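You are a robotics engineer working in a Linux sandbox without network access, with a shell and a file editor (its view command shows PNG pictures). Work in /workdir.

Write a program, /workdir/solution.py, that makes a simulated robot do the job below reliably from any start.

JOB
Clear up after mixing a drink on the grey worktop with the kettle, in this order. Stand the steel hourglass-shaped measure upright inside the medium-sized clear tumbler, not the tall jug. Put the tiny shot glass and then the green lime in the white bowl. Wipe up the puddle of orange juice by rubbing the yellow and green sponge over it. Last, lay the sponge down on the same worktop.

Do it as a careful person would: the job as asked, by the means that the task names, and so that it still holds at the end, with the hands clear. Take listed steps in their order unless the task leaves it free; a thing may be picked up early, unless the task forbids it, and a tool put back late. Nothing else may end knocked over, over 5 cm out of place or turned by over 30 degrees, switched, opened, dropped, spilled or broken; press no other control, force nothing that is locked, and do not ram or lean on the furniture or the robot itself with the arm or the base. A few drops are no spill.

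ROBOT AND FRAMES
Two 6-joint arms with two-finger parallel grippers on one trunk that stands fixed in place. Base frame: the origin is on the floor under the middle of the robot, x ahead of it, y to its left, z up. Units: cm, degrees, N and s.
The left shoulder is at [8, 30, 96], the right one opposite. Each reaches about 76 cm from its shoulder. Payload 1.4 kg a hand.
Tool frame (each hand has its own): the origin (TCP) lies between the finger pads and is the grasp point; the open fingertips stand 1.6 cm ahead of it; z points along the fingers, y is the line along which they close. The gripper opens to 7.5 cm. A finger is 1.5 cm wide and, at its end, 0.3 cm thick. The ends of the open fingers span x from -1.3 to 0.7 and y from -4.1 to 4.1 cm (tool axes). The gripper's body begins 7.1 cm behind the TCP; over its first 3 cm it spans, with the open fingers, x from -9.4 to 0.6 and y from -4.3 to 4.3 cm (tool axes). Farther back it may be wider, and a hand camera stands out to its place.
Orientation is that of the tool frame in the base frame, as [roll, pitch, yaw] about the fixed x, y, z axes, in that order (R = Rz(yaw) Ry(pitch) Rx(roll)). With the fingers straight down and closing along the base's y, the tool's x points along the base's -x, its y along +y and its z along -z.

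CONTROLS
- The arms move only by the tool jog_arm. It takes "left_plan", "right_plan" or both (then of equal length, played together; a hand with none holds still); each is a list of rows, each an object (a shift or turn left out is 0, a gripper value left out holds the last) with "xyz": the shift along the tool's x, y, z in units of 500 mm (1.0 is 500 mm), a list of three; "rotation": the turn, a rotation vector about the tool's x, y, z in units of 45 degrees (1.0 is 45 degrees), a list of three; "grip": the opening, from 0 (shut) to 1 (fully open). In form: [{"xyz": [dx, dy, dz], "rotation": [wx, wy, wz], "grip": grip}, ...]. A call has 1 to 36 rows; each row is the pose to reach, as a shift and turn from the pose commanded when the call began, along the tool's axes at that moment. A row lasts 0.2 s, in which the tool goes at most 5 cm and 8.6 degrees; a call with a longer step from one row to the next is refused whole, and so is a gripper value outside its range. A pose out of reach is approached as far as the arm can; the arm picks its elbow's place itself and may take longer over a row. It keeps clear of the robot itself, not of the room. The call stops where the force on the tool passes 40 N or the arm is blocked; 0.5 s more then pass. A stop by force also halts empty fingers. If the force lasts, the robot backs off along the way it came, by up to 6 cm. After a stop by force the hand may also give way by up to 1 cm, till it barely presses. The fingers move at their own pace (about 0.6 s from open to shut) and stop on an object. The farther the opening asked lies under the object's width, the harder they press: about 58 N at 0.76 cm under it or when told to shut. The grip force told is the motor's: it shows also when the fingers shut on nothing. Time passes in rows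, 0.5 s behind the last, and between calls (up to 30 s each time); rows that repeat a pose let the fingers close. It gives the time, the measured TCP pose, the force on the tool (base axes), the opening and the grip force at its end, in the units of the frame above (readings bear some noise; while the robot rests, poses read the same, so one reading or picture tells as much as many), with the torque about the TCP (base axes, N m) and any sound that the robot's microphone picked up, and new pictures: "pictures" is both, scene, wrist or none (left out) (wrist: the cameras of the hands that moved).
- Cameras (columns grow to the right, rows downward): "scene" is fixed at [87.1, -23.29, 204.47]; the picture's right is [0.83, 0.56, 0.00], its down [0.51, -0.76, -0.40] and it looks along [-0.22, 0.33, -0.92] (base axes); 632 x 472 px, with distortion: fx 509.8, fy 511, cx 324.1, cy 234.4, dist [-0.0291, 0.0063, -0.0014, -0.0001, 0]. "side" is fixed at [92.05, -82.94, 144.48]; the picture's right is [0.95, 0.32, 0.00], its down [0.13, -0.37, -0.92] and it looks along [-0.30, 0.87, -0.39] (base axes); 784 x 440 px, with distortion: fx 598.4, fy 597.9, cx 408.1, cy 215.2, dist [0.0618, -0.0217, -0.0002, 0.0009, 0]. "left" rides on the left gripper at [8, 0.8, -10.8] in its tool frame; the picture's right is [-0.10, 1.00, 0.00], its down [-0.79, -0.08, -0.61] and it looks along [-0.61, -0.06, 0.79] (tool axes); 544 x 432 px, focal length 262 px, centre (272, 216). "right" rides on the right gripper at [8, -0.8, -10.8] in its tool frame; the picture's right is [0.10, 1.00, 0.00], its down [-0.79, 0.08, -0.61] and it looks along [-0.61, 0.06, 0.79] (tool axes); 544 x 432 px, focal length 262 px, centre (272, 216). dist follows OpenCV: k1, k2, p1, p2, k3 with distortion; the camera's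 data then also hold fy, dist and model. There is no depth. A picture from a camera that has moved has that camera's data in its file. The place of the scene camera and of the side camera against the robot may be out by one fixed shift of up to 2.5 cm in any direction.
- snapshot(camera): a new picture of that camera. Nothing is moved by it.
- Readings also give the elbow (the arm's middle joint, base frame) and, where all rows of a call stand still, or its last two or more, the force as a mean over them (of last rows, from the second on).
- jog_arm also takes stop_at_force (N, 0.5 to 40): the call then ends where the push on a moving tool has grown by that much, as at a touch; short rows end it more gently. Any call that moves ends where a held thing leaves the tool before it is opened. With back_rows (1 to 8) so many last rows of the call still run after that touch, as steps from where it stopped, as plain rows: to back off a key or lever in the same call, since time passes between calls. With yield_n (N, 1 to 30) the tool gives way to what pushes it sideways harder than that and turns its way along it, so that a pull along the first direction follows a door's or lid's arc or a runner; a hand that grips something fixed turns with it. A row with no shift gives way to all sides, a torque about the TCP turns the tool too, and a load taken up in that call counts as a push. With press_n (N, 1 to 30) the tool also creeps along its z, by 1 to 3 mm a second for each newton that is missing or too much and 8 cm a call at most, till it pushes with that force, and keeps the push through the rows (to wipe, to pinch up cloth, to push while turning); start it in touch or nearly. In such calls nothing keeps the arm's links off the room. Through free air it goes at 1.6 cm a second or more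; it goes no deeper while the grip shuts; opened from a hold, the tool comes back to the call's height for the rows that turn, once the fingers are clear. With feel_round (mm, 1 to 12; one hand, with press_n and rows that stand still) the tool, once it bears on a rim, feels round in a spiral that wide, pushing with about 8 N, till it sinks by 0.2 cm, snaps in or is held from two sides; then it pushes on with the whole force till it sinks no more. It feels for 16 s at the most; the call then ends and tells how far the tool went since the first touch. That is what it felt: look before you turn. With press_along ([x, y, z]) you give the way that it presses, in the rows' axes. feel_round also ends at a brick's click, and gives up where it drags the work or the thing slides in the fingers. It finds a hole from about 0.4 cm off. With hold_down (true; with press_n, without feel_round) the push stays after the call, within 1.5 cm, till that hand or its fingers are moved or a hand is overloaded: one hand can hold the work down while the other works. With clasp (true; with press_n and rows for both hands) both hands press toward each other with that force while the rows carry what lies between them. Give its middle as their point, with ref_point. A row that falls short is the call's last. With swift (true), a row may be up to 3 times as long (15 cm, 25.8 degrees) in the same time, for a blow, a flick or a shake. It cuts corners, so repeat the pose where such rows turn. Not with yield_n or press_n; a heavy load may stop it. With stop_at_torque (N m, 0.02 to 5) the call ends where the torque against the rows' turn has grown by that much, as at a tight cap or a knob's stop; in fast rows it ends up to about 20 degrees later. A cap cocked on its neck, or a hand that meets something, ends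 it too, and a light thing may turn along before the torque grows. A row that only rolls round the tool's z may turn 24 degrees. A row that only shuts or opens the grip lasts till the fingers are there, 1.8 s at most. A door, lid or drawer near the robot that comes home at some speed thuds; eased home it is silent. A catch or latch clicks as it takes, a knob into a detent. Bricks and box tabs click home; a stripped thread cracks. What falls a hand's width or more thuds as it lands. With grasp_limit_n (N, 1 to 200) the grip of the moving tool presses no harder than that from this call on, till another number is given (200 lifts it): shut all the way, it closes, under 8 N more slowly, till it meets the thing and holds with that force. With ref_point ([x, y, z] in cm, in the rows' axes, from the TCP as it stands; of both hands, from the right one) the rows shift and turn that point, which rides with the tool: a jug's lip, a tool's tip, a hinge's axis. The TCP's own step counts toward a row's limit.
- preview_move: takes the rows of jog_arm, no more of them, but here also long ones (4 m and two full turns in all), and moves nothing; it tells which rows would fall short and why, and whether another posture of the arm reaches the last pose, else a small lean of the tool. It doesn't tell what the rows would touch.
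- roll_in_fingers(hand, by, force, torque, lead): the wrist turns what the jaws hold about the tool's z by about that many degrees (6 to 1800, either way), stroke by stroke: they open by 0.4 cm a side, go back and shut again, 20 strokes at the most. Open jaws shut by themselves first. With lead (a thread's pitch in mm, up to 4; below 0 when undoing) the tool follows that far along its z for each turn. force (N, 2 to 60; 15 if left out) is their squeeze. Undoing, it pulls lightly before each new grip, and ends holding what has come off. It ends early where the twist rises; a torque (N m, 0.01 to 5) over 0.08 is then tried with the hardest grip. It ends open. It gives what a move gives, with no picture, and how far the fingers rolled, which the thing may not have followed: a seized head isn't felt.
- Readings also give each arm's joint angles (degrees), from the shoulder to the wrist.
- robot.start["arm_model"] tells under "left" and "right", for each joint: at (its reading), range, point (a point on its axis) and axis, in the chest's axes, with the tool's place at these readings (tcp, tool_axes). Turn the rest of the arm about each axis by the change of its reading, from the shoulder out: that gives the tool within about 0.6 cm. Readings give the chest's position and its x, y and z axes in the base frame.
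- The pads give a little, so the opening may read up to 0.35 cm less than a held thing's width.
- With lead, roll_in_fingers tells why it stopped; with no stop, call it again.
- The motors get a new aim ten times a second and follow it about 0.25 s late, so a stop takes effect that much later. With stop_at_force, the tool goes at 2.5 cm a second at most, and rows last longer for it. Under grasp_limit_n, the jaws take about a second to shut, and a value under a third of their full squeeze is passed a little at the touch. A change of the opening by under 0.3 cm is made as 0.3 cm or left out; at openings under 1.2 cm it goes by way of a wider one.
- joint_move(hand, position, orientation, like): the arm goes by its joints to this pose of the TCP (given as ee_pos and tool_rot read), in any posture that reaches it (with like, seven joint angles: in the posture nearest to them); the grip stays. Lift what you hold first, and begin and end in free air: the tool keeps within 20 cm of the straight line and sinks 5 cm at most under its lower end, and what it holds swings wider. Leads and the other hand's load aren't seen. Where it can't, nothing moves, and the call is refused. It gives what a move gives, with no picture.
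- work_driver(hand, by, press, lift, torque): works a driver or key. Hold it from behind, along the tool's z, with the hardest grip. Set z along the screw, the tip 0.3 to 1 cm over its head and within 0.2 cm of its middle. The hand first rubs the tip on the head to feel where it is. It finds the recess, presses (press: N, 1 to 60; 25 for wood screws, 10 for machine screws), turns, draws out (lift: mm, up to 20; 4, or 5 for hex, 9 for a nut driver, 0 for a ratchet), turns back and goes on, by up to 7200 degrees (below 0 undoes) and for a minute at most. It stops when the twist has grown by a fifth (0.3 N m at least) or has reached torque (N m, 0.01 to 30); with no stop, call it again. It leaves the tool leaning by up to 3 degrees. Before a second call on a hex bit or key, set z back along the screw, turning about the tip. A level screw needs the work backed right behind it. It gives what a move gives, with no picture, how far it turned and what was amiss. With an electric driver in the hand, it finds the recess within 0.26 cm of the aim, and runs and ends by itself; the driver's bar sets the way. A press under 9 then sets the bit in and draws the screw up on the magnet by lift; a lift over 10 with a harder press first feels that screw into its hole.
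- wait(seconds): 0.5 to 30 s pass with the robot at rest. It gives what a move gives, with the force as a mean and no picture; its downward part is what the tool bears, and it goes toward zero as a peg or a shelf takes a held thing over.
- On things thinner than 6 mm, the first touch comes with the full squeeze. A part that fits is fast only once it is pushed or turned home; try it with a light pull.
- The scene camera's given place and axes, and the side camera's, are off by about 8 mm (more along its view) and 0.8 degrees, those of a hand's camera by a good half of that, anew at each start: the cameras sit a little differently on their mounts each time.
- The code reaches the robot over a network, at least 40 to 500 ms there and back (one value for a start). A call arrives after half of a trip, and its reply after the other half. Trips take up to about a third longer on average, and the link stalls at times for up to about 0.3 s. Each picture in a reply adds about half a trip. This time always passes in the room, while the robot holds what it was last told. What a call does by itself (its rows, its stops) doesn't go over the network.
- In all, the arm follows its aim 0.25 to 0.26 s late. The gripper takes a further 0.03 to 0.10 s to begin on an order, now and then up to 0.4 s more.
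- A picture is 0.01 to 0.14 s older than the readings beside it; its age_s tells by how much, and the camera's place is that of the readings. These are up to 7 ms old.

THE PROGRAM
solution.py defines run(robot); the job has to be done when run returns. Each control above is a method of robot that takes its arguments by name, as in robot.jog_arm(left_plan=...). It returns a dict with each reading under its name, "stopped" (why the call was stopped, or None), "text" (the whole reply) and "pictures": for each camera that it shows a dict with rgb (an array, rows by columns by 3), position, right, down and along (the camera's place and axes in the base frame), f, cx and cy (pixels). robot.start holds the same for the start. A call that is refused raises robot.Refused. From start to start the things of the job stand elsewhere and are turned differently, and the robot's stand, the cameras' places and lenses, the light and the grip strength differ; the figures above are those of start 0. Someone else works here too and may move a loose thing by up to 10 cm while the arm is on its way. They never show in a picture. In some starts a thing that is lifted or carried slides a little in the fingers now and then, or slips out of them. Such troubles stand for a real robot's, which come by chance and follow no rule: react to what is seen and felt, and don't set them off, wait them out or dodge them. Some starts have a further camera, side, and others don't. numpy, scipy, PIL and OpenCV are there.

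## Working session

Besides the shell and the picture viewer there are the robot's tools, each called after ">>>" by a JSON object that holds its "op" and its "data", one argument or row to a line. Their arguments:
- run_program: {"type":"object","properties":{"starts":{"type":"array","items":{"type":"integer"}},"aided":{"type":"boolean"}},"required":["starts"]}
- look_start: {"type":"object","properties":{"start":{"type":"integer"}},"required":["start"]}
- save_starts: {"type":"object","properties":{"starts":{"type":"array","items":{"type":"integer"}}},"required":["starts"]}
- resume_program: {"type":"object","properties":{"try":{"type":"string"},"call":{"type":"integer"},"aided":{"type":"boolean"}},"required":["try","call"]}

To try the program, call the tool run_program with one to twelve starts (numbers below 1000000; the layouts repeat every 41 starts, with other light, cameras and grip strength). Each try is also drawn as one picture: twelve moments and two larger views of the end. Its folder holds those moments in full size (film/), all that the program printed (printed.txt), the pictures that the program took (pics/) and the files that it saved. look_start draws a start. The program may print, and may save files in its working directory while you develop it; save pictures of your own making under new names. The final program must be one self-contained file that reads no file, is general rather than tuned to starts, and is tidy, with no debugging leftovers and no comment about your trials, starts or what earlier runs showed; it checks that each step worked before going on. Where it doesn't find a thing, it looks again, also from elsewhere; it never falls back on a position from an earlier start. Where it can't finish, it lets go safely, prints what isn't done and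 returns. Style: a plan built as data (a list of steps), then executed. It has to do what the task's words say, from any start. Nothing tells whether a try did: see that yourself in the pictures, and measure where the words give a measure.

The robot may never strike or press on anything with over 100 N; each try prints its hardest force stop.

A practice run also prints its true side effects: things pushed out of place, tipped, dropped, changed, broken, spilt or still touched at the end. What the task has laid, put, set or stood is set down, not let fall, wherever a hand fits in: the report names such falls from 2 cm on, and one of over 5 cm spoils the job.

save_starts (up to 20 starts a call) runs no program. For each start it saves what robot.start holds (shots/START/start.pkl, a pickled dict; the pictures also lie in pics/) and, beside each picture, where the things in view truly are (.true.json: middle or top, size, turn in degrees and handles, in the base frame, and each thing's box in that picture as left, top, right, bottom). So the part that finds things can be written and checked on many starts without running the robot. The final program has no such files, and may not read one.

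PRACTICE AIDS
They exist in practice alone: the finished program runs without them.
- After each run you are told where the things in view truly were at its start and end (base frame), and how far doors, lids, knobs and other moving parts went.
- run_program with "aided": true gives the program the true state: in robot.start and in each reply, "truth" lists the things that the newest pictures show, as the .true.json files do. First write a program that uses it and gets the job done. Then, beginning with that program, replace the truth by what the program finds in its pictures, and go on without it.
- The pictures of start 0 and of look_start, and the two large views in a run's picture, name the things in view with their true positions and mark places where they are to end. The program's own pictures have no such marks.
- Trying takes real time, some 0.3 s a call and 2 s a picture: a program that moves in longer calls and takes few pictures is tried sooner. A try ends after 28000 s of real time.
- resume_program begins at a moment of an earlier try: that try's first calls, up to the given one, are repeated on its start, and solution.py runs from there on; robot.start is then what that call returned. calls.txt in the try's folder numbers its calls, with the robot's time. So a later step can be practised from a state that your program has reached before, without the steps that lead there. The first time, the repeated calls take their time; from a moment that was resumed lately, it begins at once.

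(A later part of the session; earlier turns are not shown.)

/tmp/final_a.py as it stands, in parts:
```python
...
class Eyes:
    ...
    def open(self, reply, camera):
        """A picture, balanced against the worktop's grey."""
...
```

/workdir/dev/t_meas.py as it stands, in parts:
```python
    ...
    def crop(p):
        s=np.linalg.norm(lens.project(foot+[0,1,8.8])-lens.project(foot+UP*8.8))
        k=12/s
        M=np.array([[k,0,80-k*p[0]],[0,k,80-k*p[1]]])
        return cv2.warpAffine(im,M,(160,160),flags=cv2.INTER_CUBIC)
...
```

View /workdir/runs/032_start130/film.png

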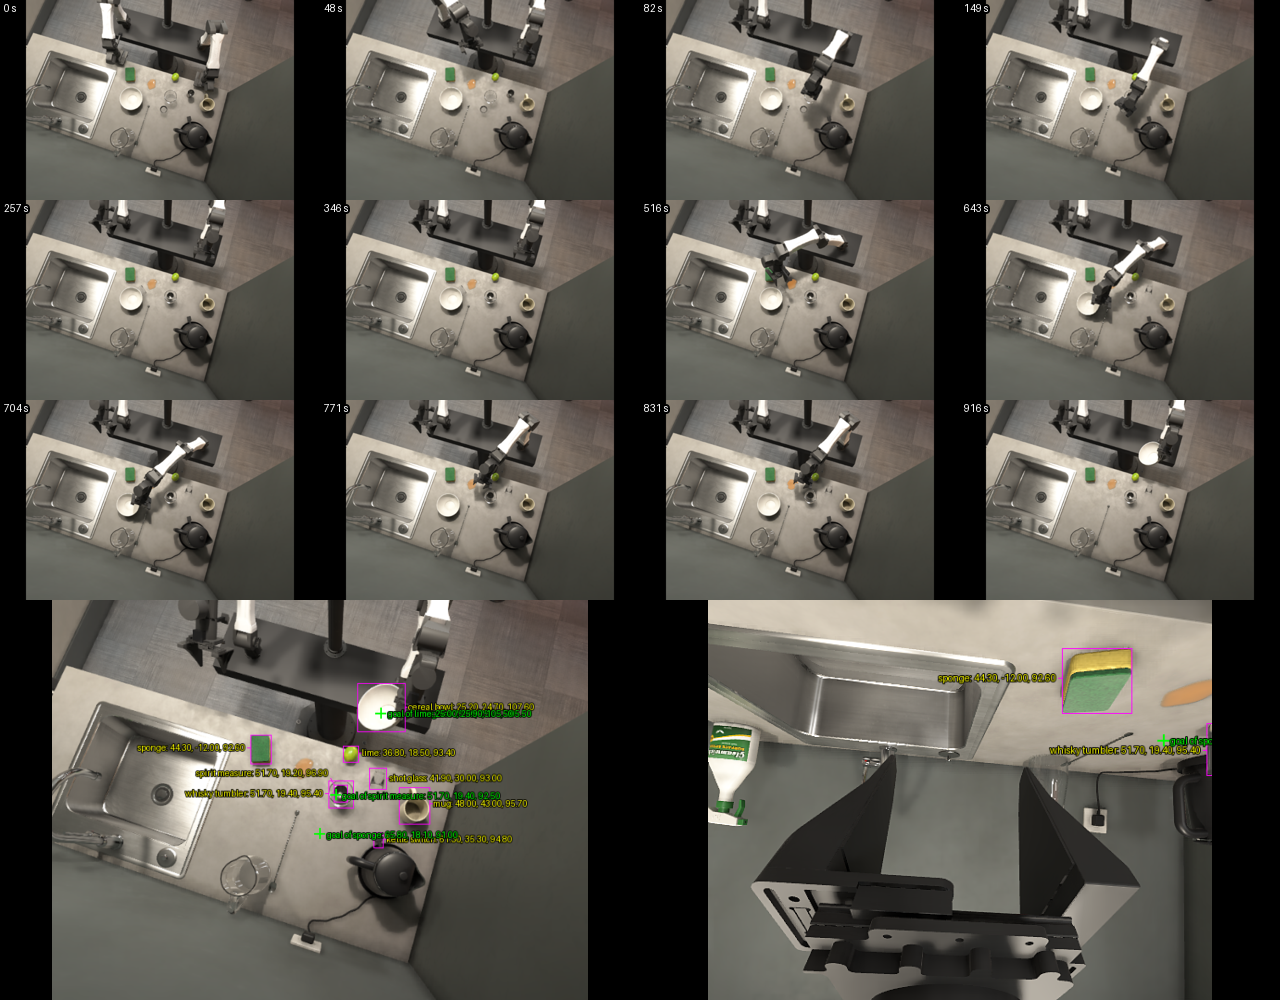

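```bash
cd /workdir; python3 - <<'E'
from PIL import Image, ImageDraw
S=[40,62,81,121,124,125,126,127,129,131]
im=Image.new('RGB',(5*400,2*330))
import glob
for k,s in enumerate(S):
    f=sorted(glob.glob(f'runs/032_start{s}/pics/*_scene.png'))[-1]
    a=Image.open(f).convert('RGB').crop((150,100,550,430))
    ImageDraw.Draw(a).text((4,4),f"{s} {f.split('/')[-1]}",fill=(255,255,0))
    im.paste(a,((k%5)*400,(k//5)*330))
im.save('v/ends032.png')
E
ls runs/032_start130/pics | grep png | tr '\n' ' '; cut -c1-110 runs/032_start130/calls.txt | sed -n 40,75p; sed -n 945,1100p solution.py
```

```text
000_left.png 000_right.png 000_scene.png 000_side.png 010_scene.png 013_left.png 016_left.png 020_right.png 023_right.png 026_scene.png 028_scene.png 029_left.png 031_left.png 037_left.png 040_scene.png 041_left.png 043_left.png 054_scene.png 057_scene.png 058_left.png 060_left.png 065_left.png 071_scene.png 073_left.png 075_left.png 079_right.png 082_right.png 086_scene.png 087_left.png 089_scene.png 090_left.png 094_scene.png 096_left.png 098_left.png 102_right.png 104_right.png 109_scene.png 110_left.png 112_scene.png 113_left.png 117_scene.png 119_left.png 121_left.png 125_right.png 127_right.png 131_scene.png 132_left.png 134_scene.png 135_left.png 140_scene.png 142_left.png 144_left.png 147_right.png 150_right.png 154_scene.png 155_left.png 157_scene.png 158_left.png 163_left.png 169_left.png 173_scene.png 174_left.png 176_left.png 186_scene.png 188_left.png 190_left.png 193_right.png 195_right.png 199_scene.png 200_left.png 202_scene.png 203_left.png 206_left.png 214_scene.png 216_left.png 218_left.png 221_scene.png 222_left.png 224_scene.png 225_left.png 228_left.png 236_scene.png 238_left.png 240_left.png 243_scene.png 244_left.png 246_scene.png 247_left.png 250_left.png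 258_scene.png 260_left.png 262_left.png 265_scene.png 266_left.png 268_scene.png 269_left.png 272_left.png 280_scene.png 282_left.png 284_left.png 287_scene.png 288_left.png 290_scene.png 291_left.png 295_left.png 40 106.1 s jog_arm
41 140.2 s jog_arm
42 141.4 s jog_arm
43 142.8 s jog_arm
44 145.4 s jog_arm
45 146.5 s jog_arm
46 149.2 s jog_arm
47 151.9 s jog_arm
48 154.4 s jog_arm
49 155.6 s jog_arm
50 162.4 s jog_arm
51 163.8 s wait
52 166.2 s jog_arm
53 170.7 s jog_arm
54 171.8 s jog_arm
55 175.7 s jog_arm
56 176.8 s jog_arm
57 180.7 s jog_arm
58 181.9 s jog_arm
59 186.8 s jog_arm
60 190.1 s jog_arm
61 191.2 s jog_arm
62 195.0 s jog_arm
63 196.1 s jog_arm
64 201.6 s jog_arm
65 236.2 s jog_arm
66 237.3 s jog_arm
67 239.0 s jog_arm
68 243.8 s jog_arm
69 244.9 s jog_arm
70 246.5 s jog_arm
71 249.2 s wait
72 251.6 s jog_arm
73 255.6 s jog_arm
74 256.7 s jog_arm
75 260.6 s jog_arm
        view.balance(world.lens(view).project(cells[world.cover(view).sees(cells)]))
        return view

    def follow(self, view, watched=()):
        """Track all that a picture shows. Returns the scores of the things that should show."""
        world, scores = self.world, {}
        load = world.load(view.camera)
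        if load and load.name != "sponge":                  # a squeezed sponge has lost its shape
            scores[load.name] = self.follow_load(view, load)
        elif view.camera != "scene" and not load:
            world.track(view, "fingers")
        cover = world.cover(view)
        for name in sorted(world.SEEN, key=lambda name: name in watched):
            if name in world.things and name not in world.holders:
                scores[name] = world.track(view, name, cover, doubt=1.0 * (name in watched))
        scores = {name: score for name, score in scores.items() if score is not None}
        if view.camera != "scene":
            self.guessed -= {name for name, score in scores.items() if score > 0.35}
        return scores

    def follow_load(self, view, load):
        """Track what a hand holds. If that shows poorly, try it slid down and swung in the fingers."""
        world = self.world
        world.loosen(load.name, 0.15 * world.freedom(load.name))
        score = world.track(view, load.name, doubt=1.0) or 0
        if score < world.SEEN[load.name] + 0.12:
            poses = [Thing(load.name, swing @ load.world(-slide * UP), swing @ load.axes)
                     for slide in (0, 1, 2) for swing in turn(np.outer([-15, 0, 15], [0, 1, 0]))]
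            best, slid = max((self.try_out(pose, 0.6, [view], [None]) for pose in poses), key=lambda fit: fit[0])
            if best > max(score + 0.12, world.SEEN[load.name] + 0.03):
                world.put(slid, 0.3, view.camera)
                return best
        return score

    def find(self, view, names, scores):
        """Search a whole picture for these things. Returns the names of those that it shows in new places.

        A known thing is put elsewhere only if its outline fits there better than by its `scores`.
        """
        world = self.world
        plan = Overhead(view, world.lens(view), world.thing("worktop"))
        sought, found = [name for name in self.ORDER if name in names], []
        for name in list(sought):
            thing = self.spot(plan, name, tuple(sought))
            if thing and name in world.things:
                score = self.try_out(thing, 3.0, [view], [world.cover(view, tuple(sought))], spotted=True)[0]
                needed = max(scores.get(name, 0), world.SEEN[name]) + 0.08
                if apart(thing.foot, world.thing(name).foot) < 1.2 or score < needed:
                    thing = None
            if thing:
                self.guess(thing, 3.0)
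                found.append(name)
            sought.remove(name)
        cover = world.cover(view)
        for name in found:
            if name in world.SEEN:
                world.track(view, name, cover, spotted=True)
        return found

    def find_toppled(self, name, views, earlier):
        """Search pictures for a thing on its side, where the first of them has darkened since `earlier`.

        If it is thought to stand somewhere, it has to show better on its side than there.
        """
        world, covers = self.world, [self.world.cover(view, (name,)) for view in views]
        upright = self.try_out(world.thing(name), 0.3, views, covers)[0] if name in world.things else 0
        if upright > 0.4 * len(views):
            return
        plan, bowl = Overhead(views[0], world.lens(views[0]), world.thing("worktop")), world.thing("bowl")

        def room(points):
            others = [thing for thing in world.standing() if thing.name not in ("worktop", "puddle", name)]
            return np.min([plan.worktop.own(points)[..., 0]] + [thing.distance(points) for thing in others], axis=0)

        free = covers[0].sees(plan.cells + 2 * UP) & (room(plan.cells + 2 * UP) > 0.8)
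        points = [bowl.foot + 0.5 * UP if within(cell, bowl) else cell for cell in plan.darkened(earlier, free)]
        fits = [self.try_out(toppled(name, point, yaw), 0.7, views, covers)
                for point in points[:3] for yaw in round_angles(18)]
        fits = [fit for fit in fits if room(fit[1].middle) > 1.2]
        score, thing = max(fits, key=lambda fit: fit[0], default=(0, None))
        if score > max(upright, 0.3):
            world.put(thing, 0.3)

    def try_out(self, thing, doubt, views, covers, **options):
        """The sum of the scores that pictures would give a thing near this pose, and its pose then."""
        supposed = copy.deepcopy(self.world)
        supposed.put(thing, doubt, supposed.holders.get(thing.name))
        score = sum(supposed.track(view, thing.name, cover, **options) or 0 for view, cover in zip(views, covers))
        return score, supposed.thing(thing.name)

    def guess(self, thing, doubt):
        self.world.put(thing, doubt)
        home = self.HOMES.get(thing.name)
        at_home = home in self.world.things and within(thing.middle, self.world.thing(home))
        if thing.name in self.FOUND and thing.name in World.SEEN and not at_home:
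            self.guessed.add(thing.name)

    def drop_guesses(self):
        """Give up the finds that no hand camera has borne out, but only once at any place."""
        for name in self.guessed & set(self.world.things):
            foot = self.world.thing(name).foot
            if all(apart(foot, other) > 3 for other in self.shunned[name]):
                self.shunned[name].append(foot)
                self.world.forget(name)
        self.guessed.clear()

    def juice(self, view, cells):
        """Which of these points on the worktop a picture shows, and which of them it shows wet."""
        seen = self.world.cover(view).sees(cells)
        return seen, seen & (sample(blur(view.maps["orange"], 1.0), self.world.lens(view).project(cells)) > 0.15)

    def spot(self, plan, name, unknown):
        """The thing as the plan shows it, on the worktop or in its container, or None."""
        world = self.world
        home = world.thing(self.HOMES[name]) if self.HOMES.get(name) in world.things else None
        if name == "puddle":
            puddle = plan.find_puddle()
            return puddle and Thing(name, puddle[0], np.eye(3), puddle[1])
        if name in ("lime", "sponge"):
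            blob = plan.find_blob(name)
            if blob and home and within(blob[0], home):
                blob = plan.find_blob(name, HOLLOWS[home.name][0][0] + 0.4)
            return blob and Thing(name, blob[0], turn(UP * blob[1]))
        contents = tuple(thing for thing, container in self.HOMES.items() if container == name)
        cover, rims = world.cover(plan.view, unknown + contents), plan.cells + UP * PROFILES[name][-1][0]
        free = cover.sees(rims, bulk=50)
        for thing in world.standing():
            if thing.name in PROFILES and thing.name not in unknown + contents:
                free &= apart(plan.cells, thing.foot) > radius(thing.name) + radius(name) - 0.5
        options = [plan.best_ring(name, free, self.shunned[name])]
        if home:
            floor, room = HOLLOWS[home.name][0]
            inside = (apart(plan.cells, home.foot) < room - 1) & cover.sees(rims + UP * floor)
            options.append(plan.best_ring(name, inside, [], floor))
        foot, score = max(options, key=lambda option: option[1])
        if score < self.FOUND[name]:
            return None
        return Thing(name, foot, turn(UP * (plan.handle_yaw(name, foot) if name in BOXES else 0.0)))


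def radius(name):
    return max(r for _, r in PROFILES[name])


def apart(points, other):
    """Distance in plan."""
    return np.linalg.norm((points - other)[..., :2], axis=-1)


def within(point, container):
    return apart(point, container.foot) < HOLLOWS[container.name][-1][1] - 1


# ---------------------------------------------------------------------------------------- planning

@dataclass(frozen=True)
```

View /workdir/v/ends032.png

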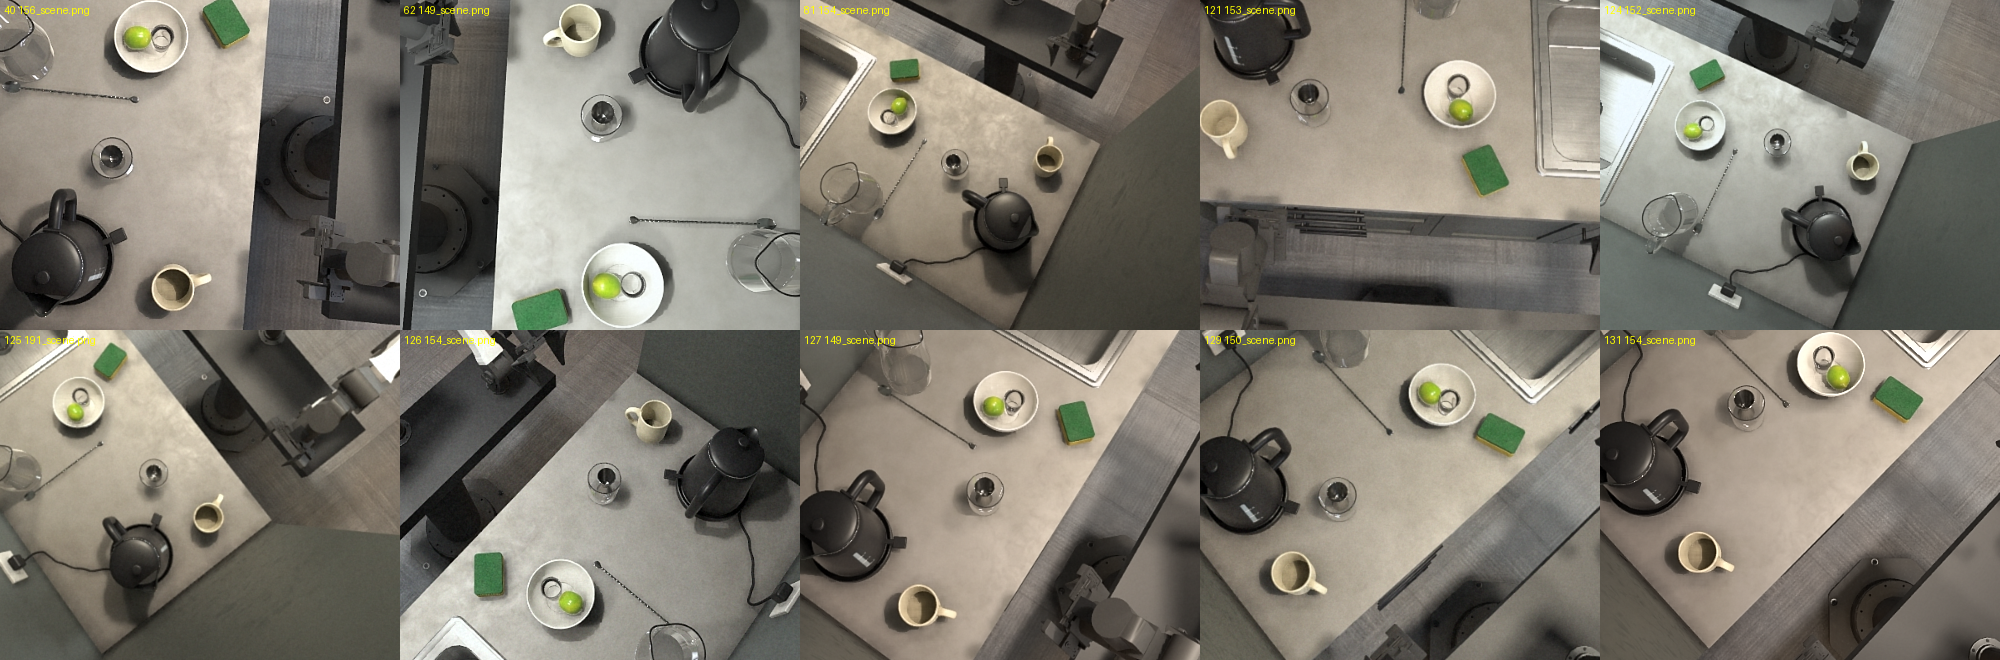

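```bash
cd /workdir; sed -n 1575,1962p solution.py
```

```text
# ---------------------------------------------------------------------------------------------- job

class Job:
    """The skills that the steps are made of."""

    PARKED = np.array([0, -38, 108, 62, 90, 0.0])
    LOOKOUTS = np.array([[0, -10, 88, 72, 90, 0], [12, 8, 70, 66, 100, 15.0]])      # turret angles from the target
    PRESS = 1.5                              # how far below the worktop the sponge is aimed while it wipes
    LOOSE = ("measure", "tumbler", "shot glass", "bowl", "lime", "sponge")

    def __init__(self, robot):
        self.robot, self.reply = robot, robot.start
        self.world = World(robot.start)
        self.eyes = Eyes(self.world)
        self.arms = {hand: Arm(self, hand) for hand in HANDS}
        self.scene = Lens(robot.start["pictures"]["scene"])
        self.sponge_home = self.spill = self.wet = self.lime_costs = None
        self.wipes = self.troubles = 0
        self.doubtful = []                   # what the overhead camera has last seen poorly
        self.views = []                      # the pictures of the last survey, the overhead one first
        self.before = None                   # the overhead picture from before the present step

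    # ---- looking

    def view(self, camera):
        self.arms[camera if camera in HANDS else "left"].jog(
            [{"xyz": [0, 0, 0]}], pictures="wrist" if camera in HANDS else "scene")
        return self.eyes.balanced(self.reply, camera)

    def look(self, camera):
        return self.eyes.follow(self.view(camera))

    def in_place(self, hand, name):
        """Whether a hand's camera shows a thing where it is expected, or the overhead one does unopposed."""
        far, near = self.look("scene"), self.look(hand)
        for other in self.LOOSE:
            if other != name and self.troubles == 0 and far.get(other, 1) < 0.1 and other not in self.doubtful:
                raise Trouble(f"the {other} is not where it was")
        return near.get(name, 0) > 0.4 or (far.get(name, 0) > 0.55 and near.get(name, 1) > 0.18)

    def make_sure(self, arm, name):
        """Check that a thing has not been moved, from a step back if the hand is in the way."""
        if self.in_place(arm.hand, name):
            return
        pose, thing = arm.pose, self.world.thing(name)
        sight = np.array([thing.world(UP * thing.height), self.scene.place])
        arm.travel(Planner(self.world).step_back(arm.hand, pose, arm.gap, sight))
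        if not self.in_place(arm.hand, name) and self.troubles < 3:
            raise Trouble(f"the {name} is not where it was")
        arm.travel(pose)

    def missing(self):
        known = set(self.world.things) - self.world.unseen
        return [name for name in Eyes.ORDER if name not in known and (name != "puddle" or self.wet is None)]

    def scan(self, camera):
        """Track what a picture shows, and search it for the things that are missing or seen poorly."""
        view = self.view(camera)
        scores = self.eyes.follow(view, self.LOOSE)
        doubtful = [name for name in self.LOOSE if scores.get(name, 1) < World.SEEN[name] + 0.15]
        if camera == "scene":
            self.doubtful = doubtful
        doubtful = [name for name in doubtful if name in self.doubtful]
        if doubtful or self.missing():
            self.eyes.find(view, doubtful + self.missing(), scores)
        self.views = [view] if camera == "scene" else self.views + [view]

    def tour(self, hand):
        """Look over the worktop from a hand's camera. The arm learns its errors by that too."""
        arm = self.arms[hand]
        middle = np.mean([thing.foot for thing in self.world.standing()], axis=0) * [1, 0.5, 1]
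        for joints in self.LOOKOUTS + [-arm.kinematics.side * bearing(middle - arm.kinematics.foot), 0, 0, 0, 0, 0]:
            arm.travel(self.world.pose_at(hand, joints), GAP)
            self.scan(hand)
        self.park(hand)

    def survey(self):
        """Get the free hands out of the way and see how things stand."""
        free = [hand for hand in HANDS if not self.world.load(hand)]
        self.park(*free)
        self.scan("scene")
        if len(free) == len(HANDS):
            unsure = self.eyes.guessed | set(self.missing())
            for hand in free:
                if self.missing() or self.eyes.guessed:
                    self.tour(hand)
            self.eyes.drop_guesses()
            for name in list(self.world.unseen):
                self.world.forget(name)
            for name in ("measure", "shot glass"):
                if name in unsure and self.before:
                    self.eyes.find_toppled(name, self.views, self.before)

    def find_all(self):
        """Lift both hands clear and find everything."""
        for hand, arm in self.arms.items():
            if not self.parked(hand):
                place, axes = arm.pose      # off whatever it rests on, then out from under whatever leans on it
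                arm.move([(place + shift, axes) for shift in ([0, 0, 2], [-3.5, 0, 2])], 0.7)
                arm.rise(max(TOP + 13 - arm.pose[0][2], 1))
                arm.move([self.world.pose_at(hand, self.PARKED)], gap=GAP)
        self.scan("scene")
        for hand in HANDS:
            self.tour(hand)
        self.spill, self.sponge_home = self.world.thing("puddle").foot, self.world.thing("sponge").foot

    # ---- handling

    @property
    def front(self):
        """A place on the worktop that both hands reach well."""
        return self.world.thing("worktop").world([10, 0, 0]) * [1, 0, 1]

    def parked(self, hand):
        return np.linalg.norm(self.arms[hand].pose[0] - self.world.pose_at(hand, self.PARKED)[0]) < 4

    def park(self, *hands):
        for hand in hands:
            if not self.parked(hand):
                self.arms[hand].travel(self.world.pose_at(hand, self.PARKED))

    def fetch(self, name, goal):
        """Take a thing in a way that suits the goal, by way of another spot if need be. Returns the arm."""
        if name in self.world.holders:
            arm = self.arms[self.world.holders[name]]
            if Planner(self.world).set_down(arm.hand, self.world.load(arm.hand), goal(self)).hand:
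                return arm
            self.put_aside(arm)
        move = Planner(self.world, name).grasp(self.world.thing(name), goal(self))
        if move.cost > 12:
            stopover = self.stopover(name, goal, move.cost)
            if stopover:
                self.set_down(self.take(name, stopover[0]), lambda job: stopover[1])
                move = Planner(self.world, name).grasp(self.world.thing(name), goal(self))
        if not move.hand:
            raise Trouble(f"the {name} cannot be reached")
        return self.take(name, move)

    def stopover(self, name, goal, limit):
        """A grasp and a spot where a thing can be put down and taken anew for the goal, or None."""
        planner, thing = Planner(self.world, name), self.world.thing(name)
        spots, best = free_spots(self, name, self.front), None
        tilts = (0, -15, 15, -30, 30) if name == "lime" else (0,)
        for foot in spots.feet[:30:3]:
            radials = [bearing(foot - arm.foot) for arm in planner.arms.values()]
            for axes in turn(np.outer(radials if GRIPS[name].skews else [0], UP)):
                via = Goal(foot[None], np.zeros(1), spots.entry, tilts, axes=axes)
                if GRIPS[name].skews:
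                    via.spins = (0, -12, 12, 180, 168, 192)
                first = planner.grasp(thing, via)
                if first.cost < limit:
                    cost = first.cost + planner.grasp(Thing(name, foot, axes), goal(self)).cost
                    if cost < limit:
                        best, limit = (first, via), cost
            if limit < 10:
                break
        return best

    def raise_up(self, name):
        """Stand a toppled thing on a bare spot, or else turn its rim toward the robot, from where that is easier."""
        for goal in resting_places(self, name, self.front):
            move = Planner(self.world, name).grasp(self.world.thing(name), goal)
            if move.hand:
                return self.put_aside(self.take(name, move))
        raise Trouble(f"the {name} lies out of reach")

    def take(self, name, move):
        arm, grip = self.arms[move.hand], GRIPS[name]
        self.park(*(hand for hand in HANDS if hand != move.hand))

        def grasp_pose():
            thing = self.world.thing(name)
            axes = thing.axes @ move.held.axes.T
            place = thing.foot - axes @ move.held.foot
            if np.linalg.norm(place - move.place) > 2.0:
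                raise Trouble(f"the {name} has been moved")
            if Planner(self.world, name).clearance(move.hand, place[None], axes[None], grip.opening) < -0.4:
                raise Trouble(f"there is no room at the {name}")
            return place, axes

        arm.travel(arm.stand_off(move.place, move.axes), grip.opening)
        self.make_sure(arm, name)
        arm.settle(arm.stand_off(*grasp_pose(), 0.6), 0.3)
        self.look(move.hand)
        arm.settle(grasp_pose())
        held = seen_from(self.world.thing(name), *arm.pose)
        arm.grip(0, grip.force)
        if not grip.fits(arm.gap):
            raise Trouble(f"the fingers did not close on the {name}")
        held.foot[1] -= held.world(UP * grip.seats[0][0])[1]
        self.world.put(held, 0.6, move.hand)
        if self.world.thing("worktop").own(move.place)[0] < 12:        # not out over the edge
            arm.rise(6)
        else:
            arm.withdraw()
        self.look(move.hand)
        return arm

    def plan_set_down(self, arm, goal, near=None):
        move = Planner(self.world).set_down(arm.hand, self.world.load(arm.hand), goal, near=near)
        if not move.hand:
            raise Trouble(f"the {self.world.load(arm.hand).name} cannot be brought to the {goal.support}")
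        return move

    def bring(self, arm, goal):
        """Carry a load down to just above its goal, aiming anew at each look. Returns the move."""
        entry, move = goal(self).entry, None
        for check in (lambda: self.make_sure(arm, goal(self).support), lambda: self.look(arm.hand)):
            move = self.plan_set_down(arm, goal(self), move)
            arm.travel(next(zip(*move.way_down(entry))))
            check()
        move = self.plan_set_down(arm, goal(self), move)
        path = list(zip(*move.way_down(entry)))
        if np.linalg.norm(path[0][0] - arm.pose[0]) > 2.0:
            arm.travel(path[0])
        arm.settle(path[0], 0.4)
        arm.move(path[1:5], 1.5)
        arm.settle(path[5])
        return move

    def set_down(self, arm, goal):
        move = self.bring(arm, goal)
        arm.move([(move.place, move.axes)], 0.7, learn=False)
        held, (place, axes) = move.held, arm.pose
        foot = place + axes @ held.world(held.pivot) - held.pivot
        foot[2] = (move.place + move.axes @ held.world(held.pivot) - held.pivot)[2] - goal(self).drop
        rest = goal(self).axes
        self.world.put(Thing(held.name, foot, rest @ turn(UP * bearing(rest.T @ axes @ held.axes[:, 0]))), 0.4)
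        self.world.unseen.add(held.name)
        arm.grip(GAP if held.name == "sponge" else GRIPS[held.name].width + 0.8)
        arm.withdraw()

    def resting_place(self, arm, near, sight=None):
        """The best goal on the bare worktop that a load can be brought to, and the move for it."""
        load = self.world.load(arm.hand)
        for goal in resting_places(self, load.name, near):
            move = Planner(self.world).set_down(arm.hand, load, replace(goal, sight=sight))
            if move.hand:
                return goal, move
        raise Trouble(f"there is no place for the {load.name}")

    def put_aside(self, arm):
        goal = self.resting_place(arm, self.front)[0]
        self.set_down(arm, lambda job: goal)

    def make_way(self, arm, point):
        """Hold a load over a bare spot, where the arm does not hide a point from the overhead camera."""
        goal, move = self.resting_place(arm, arm.pose[0], np.array([point, self.scene.place]))
        arm.travel(next(zip(*move.way_down(goal.entry))))

    # ---- the steps' actions

    def carry(self, name, goal):
        if is_down(self, name) and self.world.thing(name).lying:
            self.raise_up(name)
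        else:
            self.set_down(self.fetch(name, goal), goal)

    def wipe(self, name, goal):
        """Rub the sponge round on what is wet, then step aside and see what is left."""
        arm = self.fetch(name, goal)
        move = self.bring(arm, goal)
        if self.wet is None:
            self.wet = self.world.thing("puddle").foot[None]
            self.world.forget("puddle")
        planner, circle = Planner(self.world), unit(goal(self).strokes)
        widths = np.full(len(circle), 2.2)
        for width in (2.7, 3.2, 3.7):
            widths[planner.stroke_costs(move, width * circle) < planner.stroke_costs(move, 0 * circle) + 1.5] = width
        wide = circle * widths[:, None]
        strokes = np.vstack([np.zeros(3), 0.5 * wide, wide, wide[:1], wide[::-1], 0.5 * wide[::-1], np.zeros(3)])
        forward = unit(move.axes[:, 2] * [1, 1, 0])          # the way in which the wrist gives under the push
        pressed = move.place - self.PRESS * (UP + 0.5 * forward)
        poses = [(pressed + stroke, move.axes) for stroke in strokes] + [(move.place + 3 * UP, move.axes)]
        arm.move(poses, 1.6, learn=False)
        self.make_way(arm, self.spill)
        cells = self.spill + grid(np.arange(-9, 9.1, 0.3), np.arange(-9, 9.1, 0.3), [0])
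        cells = cells[(apart(cells, self.spill) < 9) & (self.world.thing("worktop").own(cells)[:, 0] > 1)]
        self.wipes += 1
        seen, wet = self.eyes.juice(self.view("scene"), cells)
        self.wet = cells[wet | (~seen & (apart(cells, self.spill) < 2.5))]

    # ---- troubles

    def recover(self, step):
        """Get the hands clear after a trouble, and find out how things stand."""
        self.reply = self.robot.wait(seconds=0.5)
        for hand, arm in self.arms.items():
            load = self.world.load(hand)
            if load and not arm.holding:
                self.world.forget(load.name)
            if arm.holding:
                place, axes = arm.pose
                foot = place + axes @ load.foot
                inside = [thing.height for thing in self.world.standing()
                          if thing.name in HOLLOWS and apart(foot, thing.foot) < radius(thing.name) + 2]
                arm.rise(max(TOP + max(inside, default=0) + 2.5 - foot[2], 0.5))
                self.make_way(arm, step.goal(self).feet[0])
            elif not self.parked(hand):
                if arm.gripping and arm.gap > 1.2:
                    arm.grip(arm.gap + 1.5)
                if Planner(self.world).clearance(hand, *(part[None] for part in arm.pose), GAP) < 4:
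                    arm.withdraw()
                arm.rise(max(TOP + 16 - arm.pose[0][2], 0.5))
        if is_down(self, step.thing):
            self.eyes.guess(self.world.thing(step.thing), 0.6)
            self.world.unseen.add(step.thing)
        self.survey()

    def perform(self, step):
        """Do a step and check it, with fresh tries after troubles. Returns whether it is done."""
        troubled, self.troubles, self.before = False, 0, next(iter(self.views), None)
        for _ in range(10):
            try:
                if troubled:
                    self.recover(step)
                if not step.done(self, step.thing):
                    step.action(self, step.thing, step.goal)
                    self.survey()
                if step.done(self, step.thing):
                    return True
                troubled = False
            except (Trouble, self.robot.Refused) as trouble:
                print(f"{step.words}: {trouble}")
                troubled, self.troubles = True, self.troubles + 1
        return False

    def give_up(self):
        """Set down whatever is held and draw the hands back."""
        for hand, arm in self.arms.items():
            try:
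                if arm.holding:
                    self.put_aside(arm)
                self.park(hand)
            except (Trouble, self.robot.Refused) as trouble:
                print(f"The {hand} hand stays where it is: {trouble}")


# --------------------------------------------------------------------------------------------- plan

def all_found(job, name):
    return job.spill is not None


def is_down(job, name):
    return name in job.world.things and name not in job.world.holders


def is_home(job, name):
    home = Eyes.HOMES[name]
    return is_down(job, name) and is_down(job, home) and within(job.world.thing(name).middle, job.world.thing(home))


def is_dry(job, name):
    """No juice is left but, after more than one go, a speck."""
    return job.wipes > 0 and len(job.wet) <= 6 * (job.wipes - 1)


def is_put_away(job, name):
    return job.wipes > 0 and is_down(job, name)


@dataclass
class Step:
    words: str
    action: callable
    thing: str
    goal: callable
    done: callable


PLAN = [
    Step("find the things", lambda job, name, goal: job.find_all(), None, None, all_found),
    Step("stand the measure in the tumbler", Job.carry, "measure", in_tumbler, is_home),
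    Step("put the shot glass in the bowl", Job.carry, "shot glass", at_side_of_bowl, is_home),
    Step("put the lime in the bowl", Job.carry, "lime", low_in_bowl, is_home),
    Step("wipe up the puddle", Job.wipe, "sponge", on_puddle, is_dry),
    Step("lay the sponge on the worktop", Job.carry, "sponge", on_worktop, is_put_away),
]


def run(robot):
    job = Job(robot)
    if not all(job.perform(step) for step in PLAN):
        job.give_up()
    for step in PLAN:
        if not step.done(job, step.thing):
            print("Not done:", step.words)
```

```bash
cd /workdir; python3 - <<'E'
from PIL import Image, ImageDraw
N=['054_scene','065_left','071_scene','073_left','075_left','087_left','158_left','163_left']
im=Image.new('RGB',(4*500,2*400))
for k,n in enumerate(N):
    a=Image.open(f'runs/032_start130/pics/{n}.png').convert('RGB')
    a=a.crop((230,130,480,330)).resize((500,400),Image.LANCZOS) if 'scene' in n else a.resize((500,400))
    ImageDraw.Draw(a).text((4,4),n,fill=(255,255,0))
    im.paste(a,((k%4)*500,(k//4)*400))
im.save('v/f130.png')
E
ls dev; cat runs/032_start130/pics/073_left.json; grep -n "def darkened" -A22 solution.py; grep -n "def best_ring" -A30 solution.py; grep -n "SEEN = " -A3 solution.py; cat dev/z_debug.py | head -70
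```

```text
an1.py
an2.pkl
an2.py
an3.py
an4.py
an5.py
an6.py
an7.py
an8.py
audit.py
cam.py
crop.py
ends.py
exp1.py
exp2.py
fit0.py
kin.py
lib.py
mont.py
mot0.py
replay.py
t2.py
t_61.py
t_alt.py
t_cal.py
t_cal2.py
t_cal3.py
t_cal4.py
t_cal5.py
t_clr.py
t_cov.py
t_dark.py
t_dist.py
t_err.py
t_far.py
t_far2.py
t_first.py
t_first2.py
t_fric.py
t_held.py
t_held2.py
t_jumps.py
t_lag.py
t_land.py
t_lime.py
t_ly2.py
t_ly3.py
t_lying.py
t_m49.py
t_margin.py
t_meas.py
t_meas2.py
t_meas3.py
t_mk.py
t_ms.py
t_ms2.py
t_ms3.py
t_ms4.py
t_outer.py
t_outer2.py
t_pair.py
t_park.py
t_plan.py
t_pres.py
t_rec.py
t_scene.py
t_seats.py
t_shots.py
t_slid.py
t_top.py
t_top2.py
t_top3.py
t_wor.py
t_wor2.py
t_wor3.py
t_wrist.py
truth.py
x_cal.py
z_debug.py
z_drop.py
{"position": [21.05, 24.07, 115.46], "right": [0.4918, 0.8699, 0.0384], "down": [0.3171, -0.2199, 0.9225], "along": [0.8109, -0.4415, -0.3841], "f": 262.5, "cx": 272.0, "cy": 216.0, "age_s": 0.125}542:    def darkened(self, earlier, free):
543-        """The `free` cells, some way apart, that have darkened since an earlier picture; the most darkened first."""
544-        pixels = self.lens.project(self.cells + 2 * UP)
545-        change = blur(sample(earlier.maps["light"] - self.view.maps["light"], pixels), 5) * free
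546-        while change.max() > 0.05:
547-            cell = self.cells[np.unravel_index(change.argmax(), change.shape)]
548-            change[apart(self.cells, cell) < 4] = 0
549-            yield cell
550-
551-    def handle_yaw(self, name, foot):
552-        """The direction in which the mug's or the kettle's handle stands out."""
553-        yaws = round_angles(72)
554-        spots = {"mug": [(0, 6.6, z) for z in (3.5, 5, 6.5, 8)],
555-                 "kettle": [(0, 11.7, z) for z in (9, 13, 17)] + [(SWITCH, r, 4) for r in (10.5, 11, 11.5)]}[name]
556-        pixels = self.lens.project(np.stack([foot + compass(yaws + a) * r + UP * z for a, r, z in spots], 1))
557-        if name == "mug":
558-            values = sample(self.view.maps["cream"], pixels)
559-        else:
560-            values = np.clip(-sample(self.view.maps["light"], pixels), 0, 0.8)
561-        beside = np.maximum(np.roll(values, 3, 0), np.roll(values, -3, 0))
562-        return yaws[(values - 0.7 * beside).mean(1).argmax()]
563-
564-    def blobs(self, colour, height, level=0.5):
532:    def best_ring(self, name, free, shunned, base=0.0):
533-        """The likeliest foot of a round thing among the `free` cells, and its score."""
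534-        x, y, _ = np.moveaxis(self.worktop.own(self.cells), -1, 0)
535-        free = free & (x > 1) & (x < WORKTOP[0] - 8) & (y > -WORKTOP[1] - 1) & (y < -2)
536-        scores = np.where(free, blur(self.ring_scores(name, base), 0.6), -1)
537-        for foot in shunned:
538-            scores[apart(self.cells, foot) < 3] -= 0.25
539-        best = np.unravel_index(scores.argmax(), scores.shape)
540-        return self.cells[best] + UP * base, float(scores[best])
541-
542-    def darkened(self, earlier, free):
543-        """The `free` cells, some way apart, that have darkened since an earlier picture; the most darkened first."""
544-        pixels = self.lens.project(self.cells + 2 * UP)
545-        change = blur(sample(earlier.maps["light"] - self.view.maps["light"], pixels), 5) * free
546-        while change.max() > 0.05:
547-            cell = self.cells[np.unravel_index(change.argmax(), change.shape)]
548-            change[apart(self.cells, cell) < 4] = 0
549-            yield cell
550-
551-    def handle_yaw(self, name, foot):
552-        """The direction in which the mug's or the kettle's handle stands out."""
553-        yaws = round_angles(72)
554-        spots = {"mug": [(0, 6.6, z) for z in (3.5, 5, 6.5, 8)],
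555-                 "kettle": [(0, 11.7, z) for z in (9, 13, 17)] + [(SWITCH, r, 4) for r in (10.5, 11, 11.5)]}[name]
556-        pixels = self.lens.project(np.stack([foot + compass(yaws + a) * r + UP * z for a, r, z in spots], 1))
557-        if name == "mug":
558-            values = sample(self.view.maps["cream"], pixels)
559-        else:
560-            values = np.clip(-sample(self.view.maps["light"], pixels), 0, 0.8)
561-        beside = np.maximum(np.roll(values, 3, 0), np.roll(values, -3, 0))
562-        return yaws[(values - 0.7 * beside).mean(1).argmax()]
665:    SEEN = {"puddle": 0.45, "lime": 0.4, "sponge": 0.4, "bowl": 0.35, "worktop": 0.35, "fingers": 0.3,
666-            "measure": 0.3, "tumbler": 0.3, "shot glass": 0.3}
667-    CLEAR = ("tumbler", "shot glass")
668-


# ---- development harness
import os, pickle, time, traceback
_LOG = []; _LAST = {}; _N = [0]; _REC = []
def _log(*a): _LOG.append(' '.join(str(x) for x in a))
def _draw(W, v):
    im = np.ascontiguousarray(v.reply['pictures'][v.camera]['rgb'][..., ::-1]).copy()
    for n in list(W.things) + ['fingers']:
        if n in ('kettle', 'mug'): continue
        inh = n == 'fingers' or n in W.holders
        if inh and (v.camera == 'scene' or W.holders.get(n, v.camera) != v.camera): continue
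        lens = W.lens(v, in_hand=inh)
        E = finger_outline(v.reply[v.camera + '_finger_gap']) if n == 'fingers' else W.thing(n).outline(lens.place)
        P = np.vstack([e[1] for e in E])
        for p in lens.project(P[lens.depth(P) > 2])[::(2 if v.camera == 'scene' else 1)]:
            cv2.circle(im, tuple(int(x) for x in np.round(p * 8)), 5, (0, 0, 255), -1, cv2.LINE_AA, 3)
    return im
def _f(x): return '[' + ' '.join(f'{v:.1f}' for v in np.ravel(x)) + ']'
_follow, _find, _arm_follow, _run = Eyes.follow, Eyes.find, Arm.follow, run
def _shot(self, view, what):
    _N[0] += 1; os.makedirs('ov', exist_ok=True)
    cv2.imwrite(f'ov/{_N[0]:03d}_{view.camera}.jpg', _draw(self.world, view))
    W = self.world
    extra = '' if view.camera == 'scene' else ' J' + _f(W.state[W.slots[view.camera, 'joints']][3:]) + (' P' + _f(W.state[W.slots[view.camera, 'play']]) if abs(W.state[W.slots[view.camera, 'play']]).max() > .45 else '')
    if W.load(view.camera): extra += ' held ' + _f(W.load(view.camera).foot) + _f(W.load(view.camera).axes[:, 2] * 57.3)
    for n in W.things:
        if n in W.holders or n in ('kettle', 'mug'): _LAST.pop(n, None); continue
        f = W.thing(n).foot
        if n not in _LAST or np.linalg.norm(f - _LAST[n]) > 0.5:
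            if n in _LAST or 'FIND' not in what: extra += f' {n[:3]}>' + _f(f)
            _LAST[n] = f
    _log(f'  #{_N[0]} {view.camera}', what, extra)
def _follow2(self, view, *a, **k):
    s = _follow(self, view, *a, **k); _shot(self, view, ' '.join(f'{n[:3]}{v * 100:.0f}' for n, v in s.items())); return s
def _find2(self, view, names, *a, **k):
    s = _find(self, view, names, *a, **k)
    if names: _shot(self, view, f'FIND {list(names)} -> ' + ' '.join(n[:3] + _f(self.world.thing(n).foot) for n in s))
    return s
def _arm_follow2(self, poses, *a, **k):
    s = _arm_follow(self, poses, *a, **k); p, R = self.pose; r = self.job.reply
    _log(f"{len(_REC):3d} t{r['time']:.0f} {self.hand[0]} to", _f(poses[-1][0]), f'L{np.degrees(np.arccos(-R[2, 2])):.0f} err', _f((p - poses[-1][0]) * 10), 'mm', _f(turn_of(R @ poses[-1][1].T)), 'F', _f(r[self.hand + '_force']), 'gap', self.gap, s or '')
    return s
Eyes.follow, Eyes.find, Arm.follow = _follow2, _find2, _arm_follow2
def _wrap(name):
    f = getattr(Job, name)
    def g(self, *a, **k):
        _log('==', name, *[x if isinstance(x, str) else '' for x in a]); return f(self, *a, **k)
    setattr(Job, name, g)
for _n in ('take', 'set_down', 'wipe', 'survey', 'stopover', 'raise_up', 'recover', 'make_way', 'tour', 'give_up'):
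    if hasattr(Job, _n): _wrap(_n)
_tinit = Trouble.__init__
def _tinit2(self, *a): _log('!! TROUBLE', *a); _tinit(self, *a)
Trouble.__init__ = _tinit2
_ftop = Eyes.find_toppled
def _ftop2(self, name, views, earlier):
    _ftop(self, name, views, earlier); T = name in self.world.things and self.world.thing(name)
    _shot(self, views[0], f'TOPPLED {name} ' + (_f(T.middle) + f' yaw {bearing(T.axes[:, 2]):.0f}' if T else 'none'))
Eyes.find_toppled = _ftop2
_juice = Eyes.juice
def _juice2(self, view, cells, *a, **k):
    seen, wet = _juice(self, view, cells, *a, **k); _shot(self, view, f'JUICE seen {seen.mean():.2f} wet {wet.sum()}'); return seen, wet
Eyes.juice = _juice2
class _Spy:
    def __init__(s, robot): s.robot, s.start, s.Refused = robot, robot.start, robot.Refused
    def __getattr__(s, n):
        def call(**k):
            r = getattr(s.robot, n)(**k); _REC.append((n, k, r))
            plan = k.get('left_plan') or k.get('right_plan') or [{}]
            if 'xyz' not in plan[0]: _log(f'{len(_REC):3d} grip', k.get('grasp_limit_n', ''), plan[0], 'gaps', r['left_finger_gap'], r['right_finger_gap'], r['left_grasp_force'], r['right_grasp_force'], r['stopped'] or '')
```

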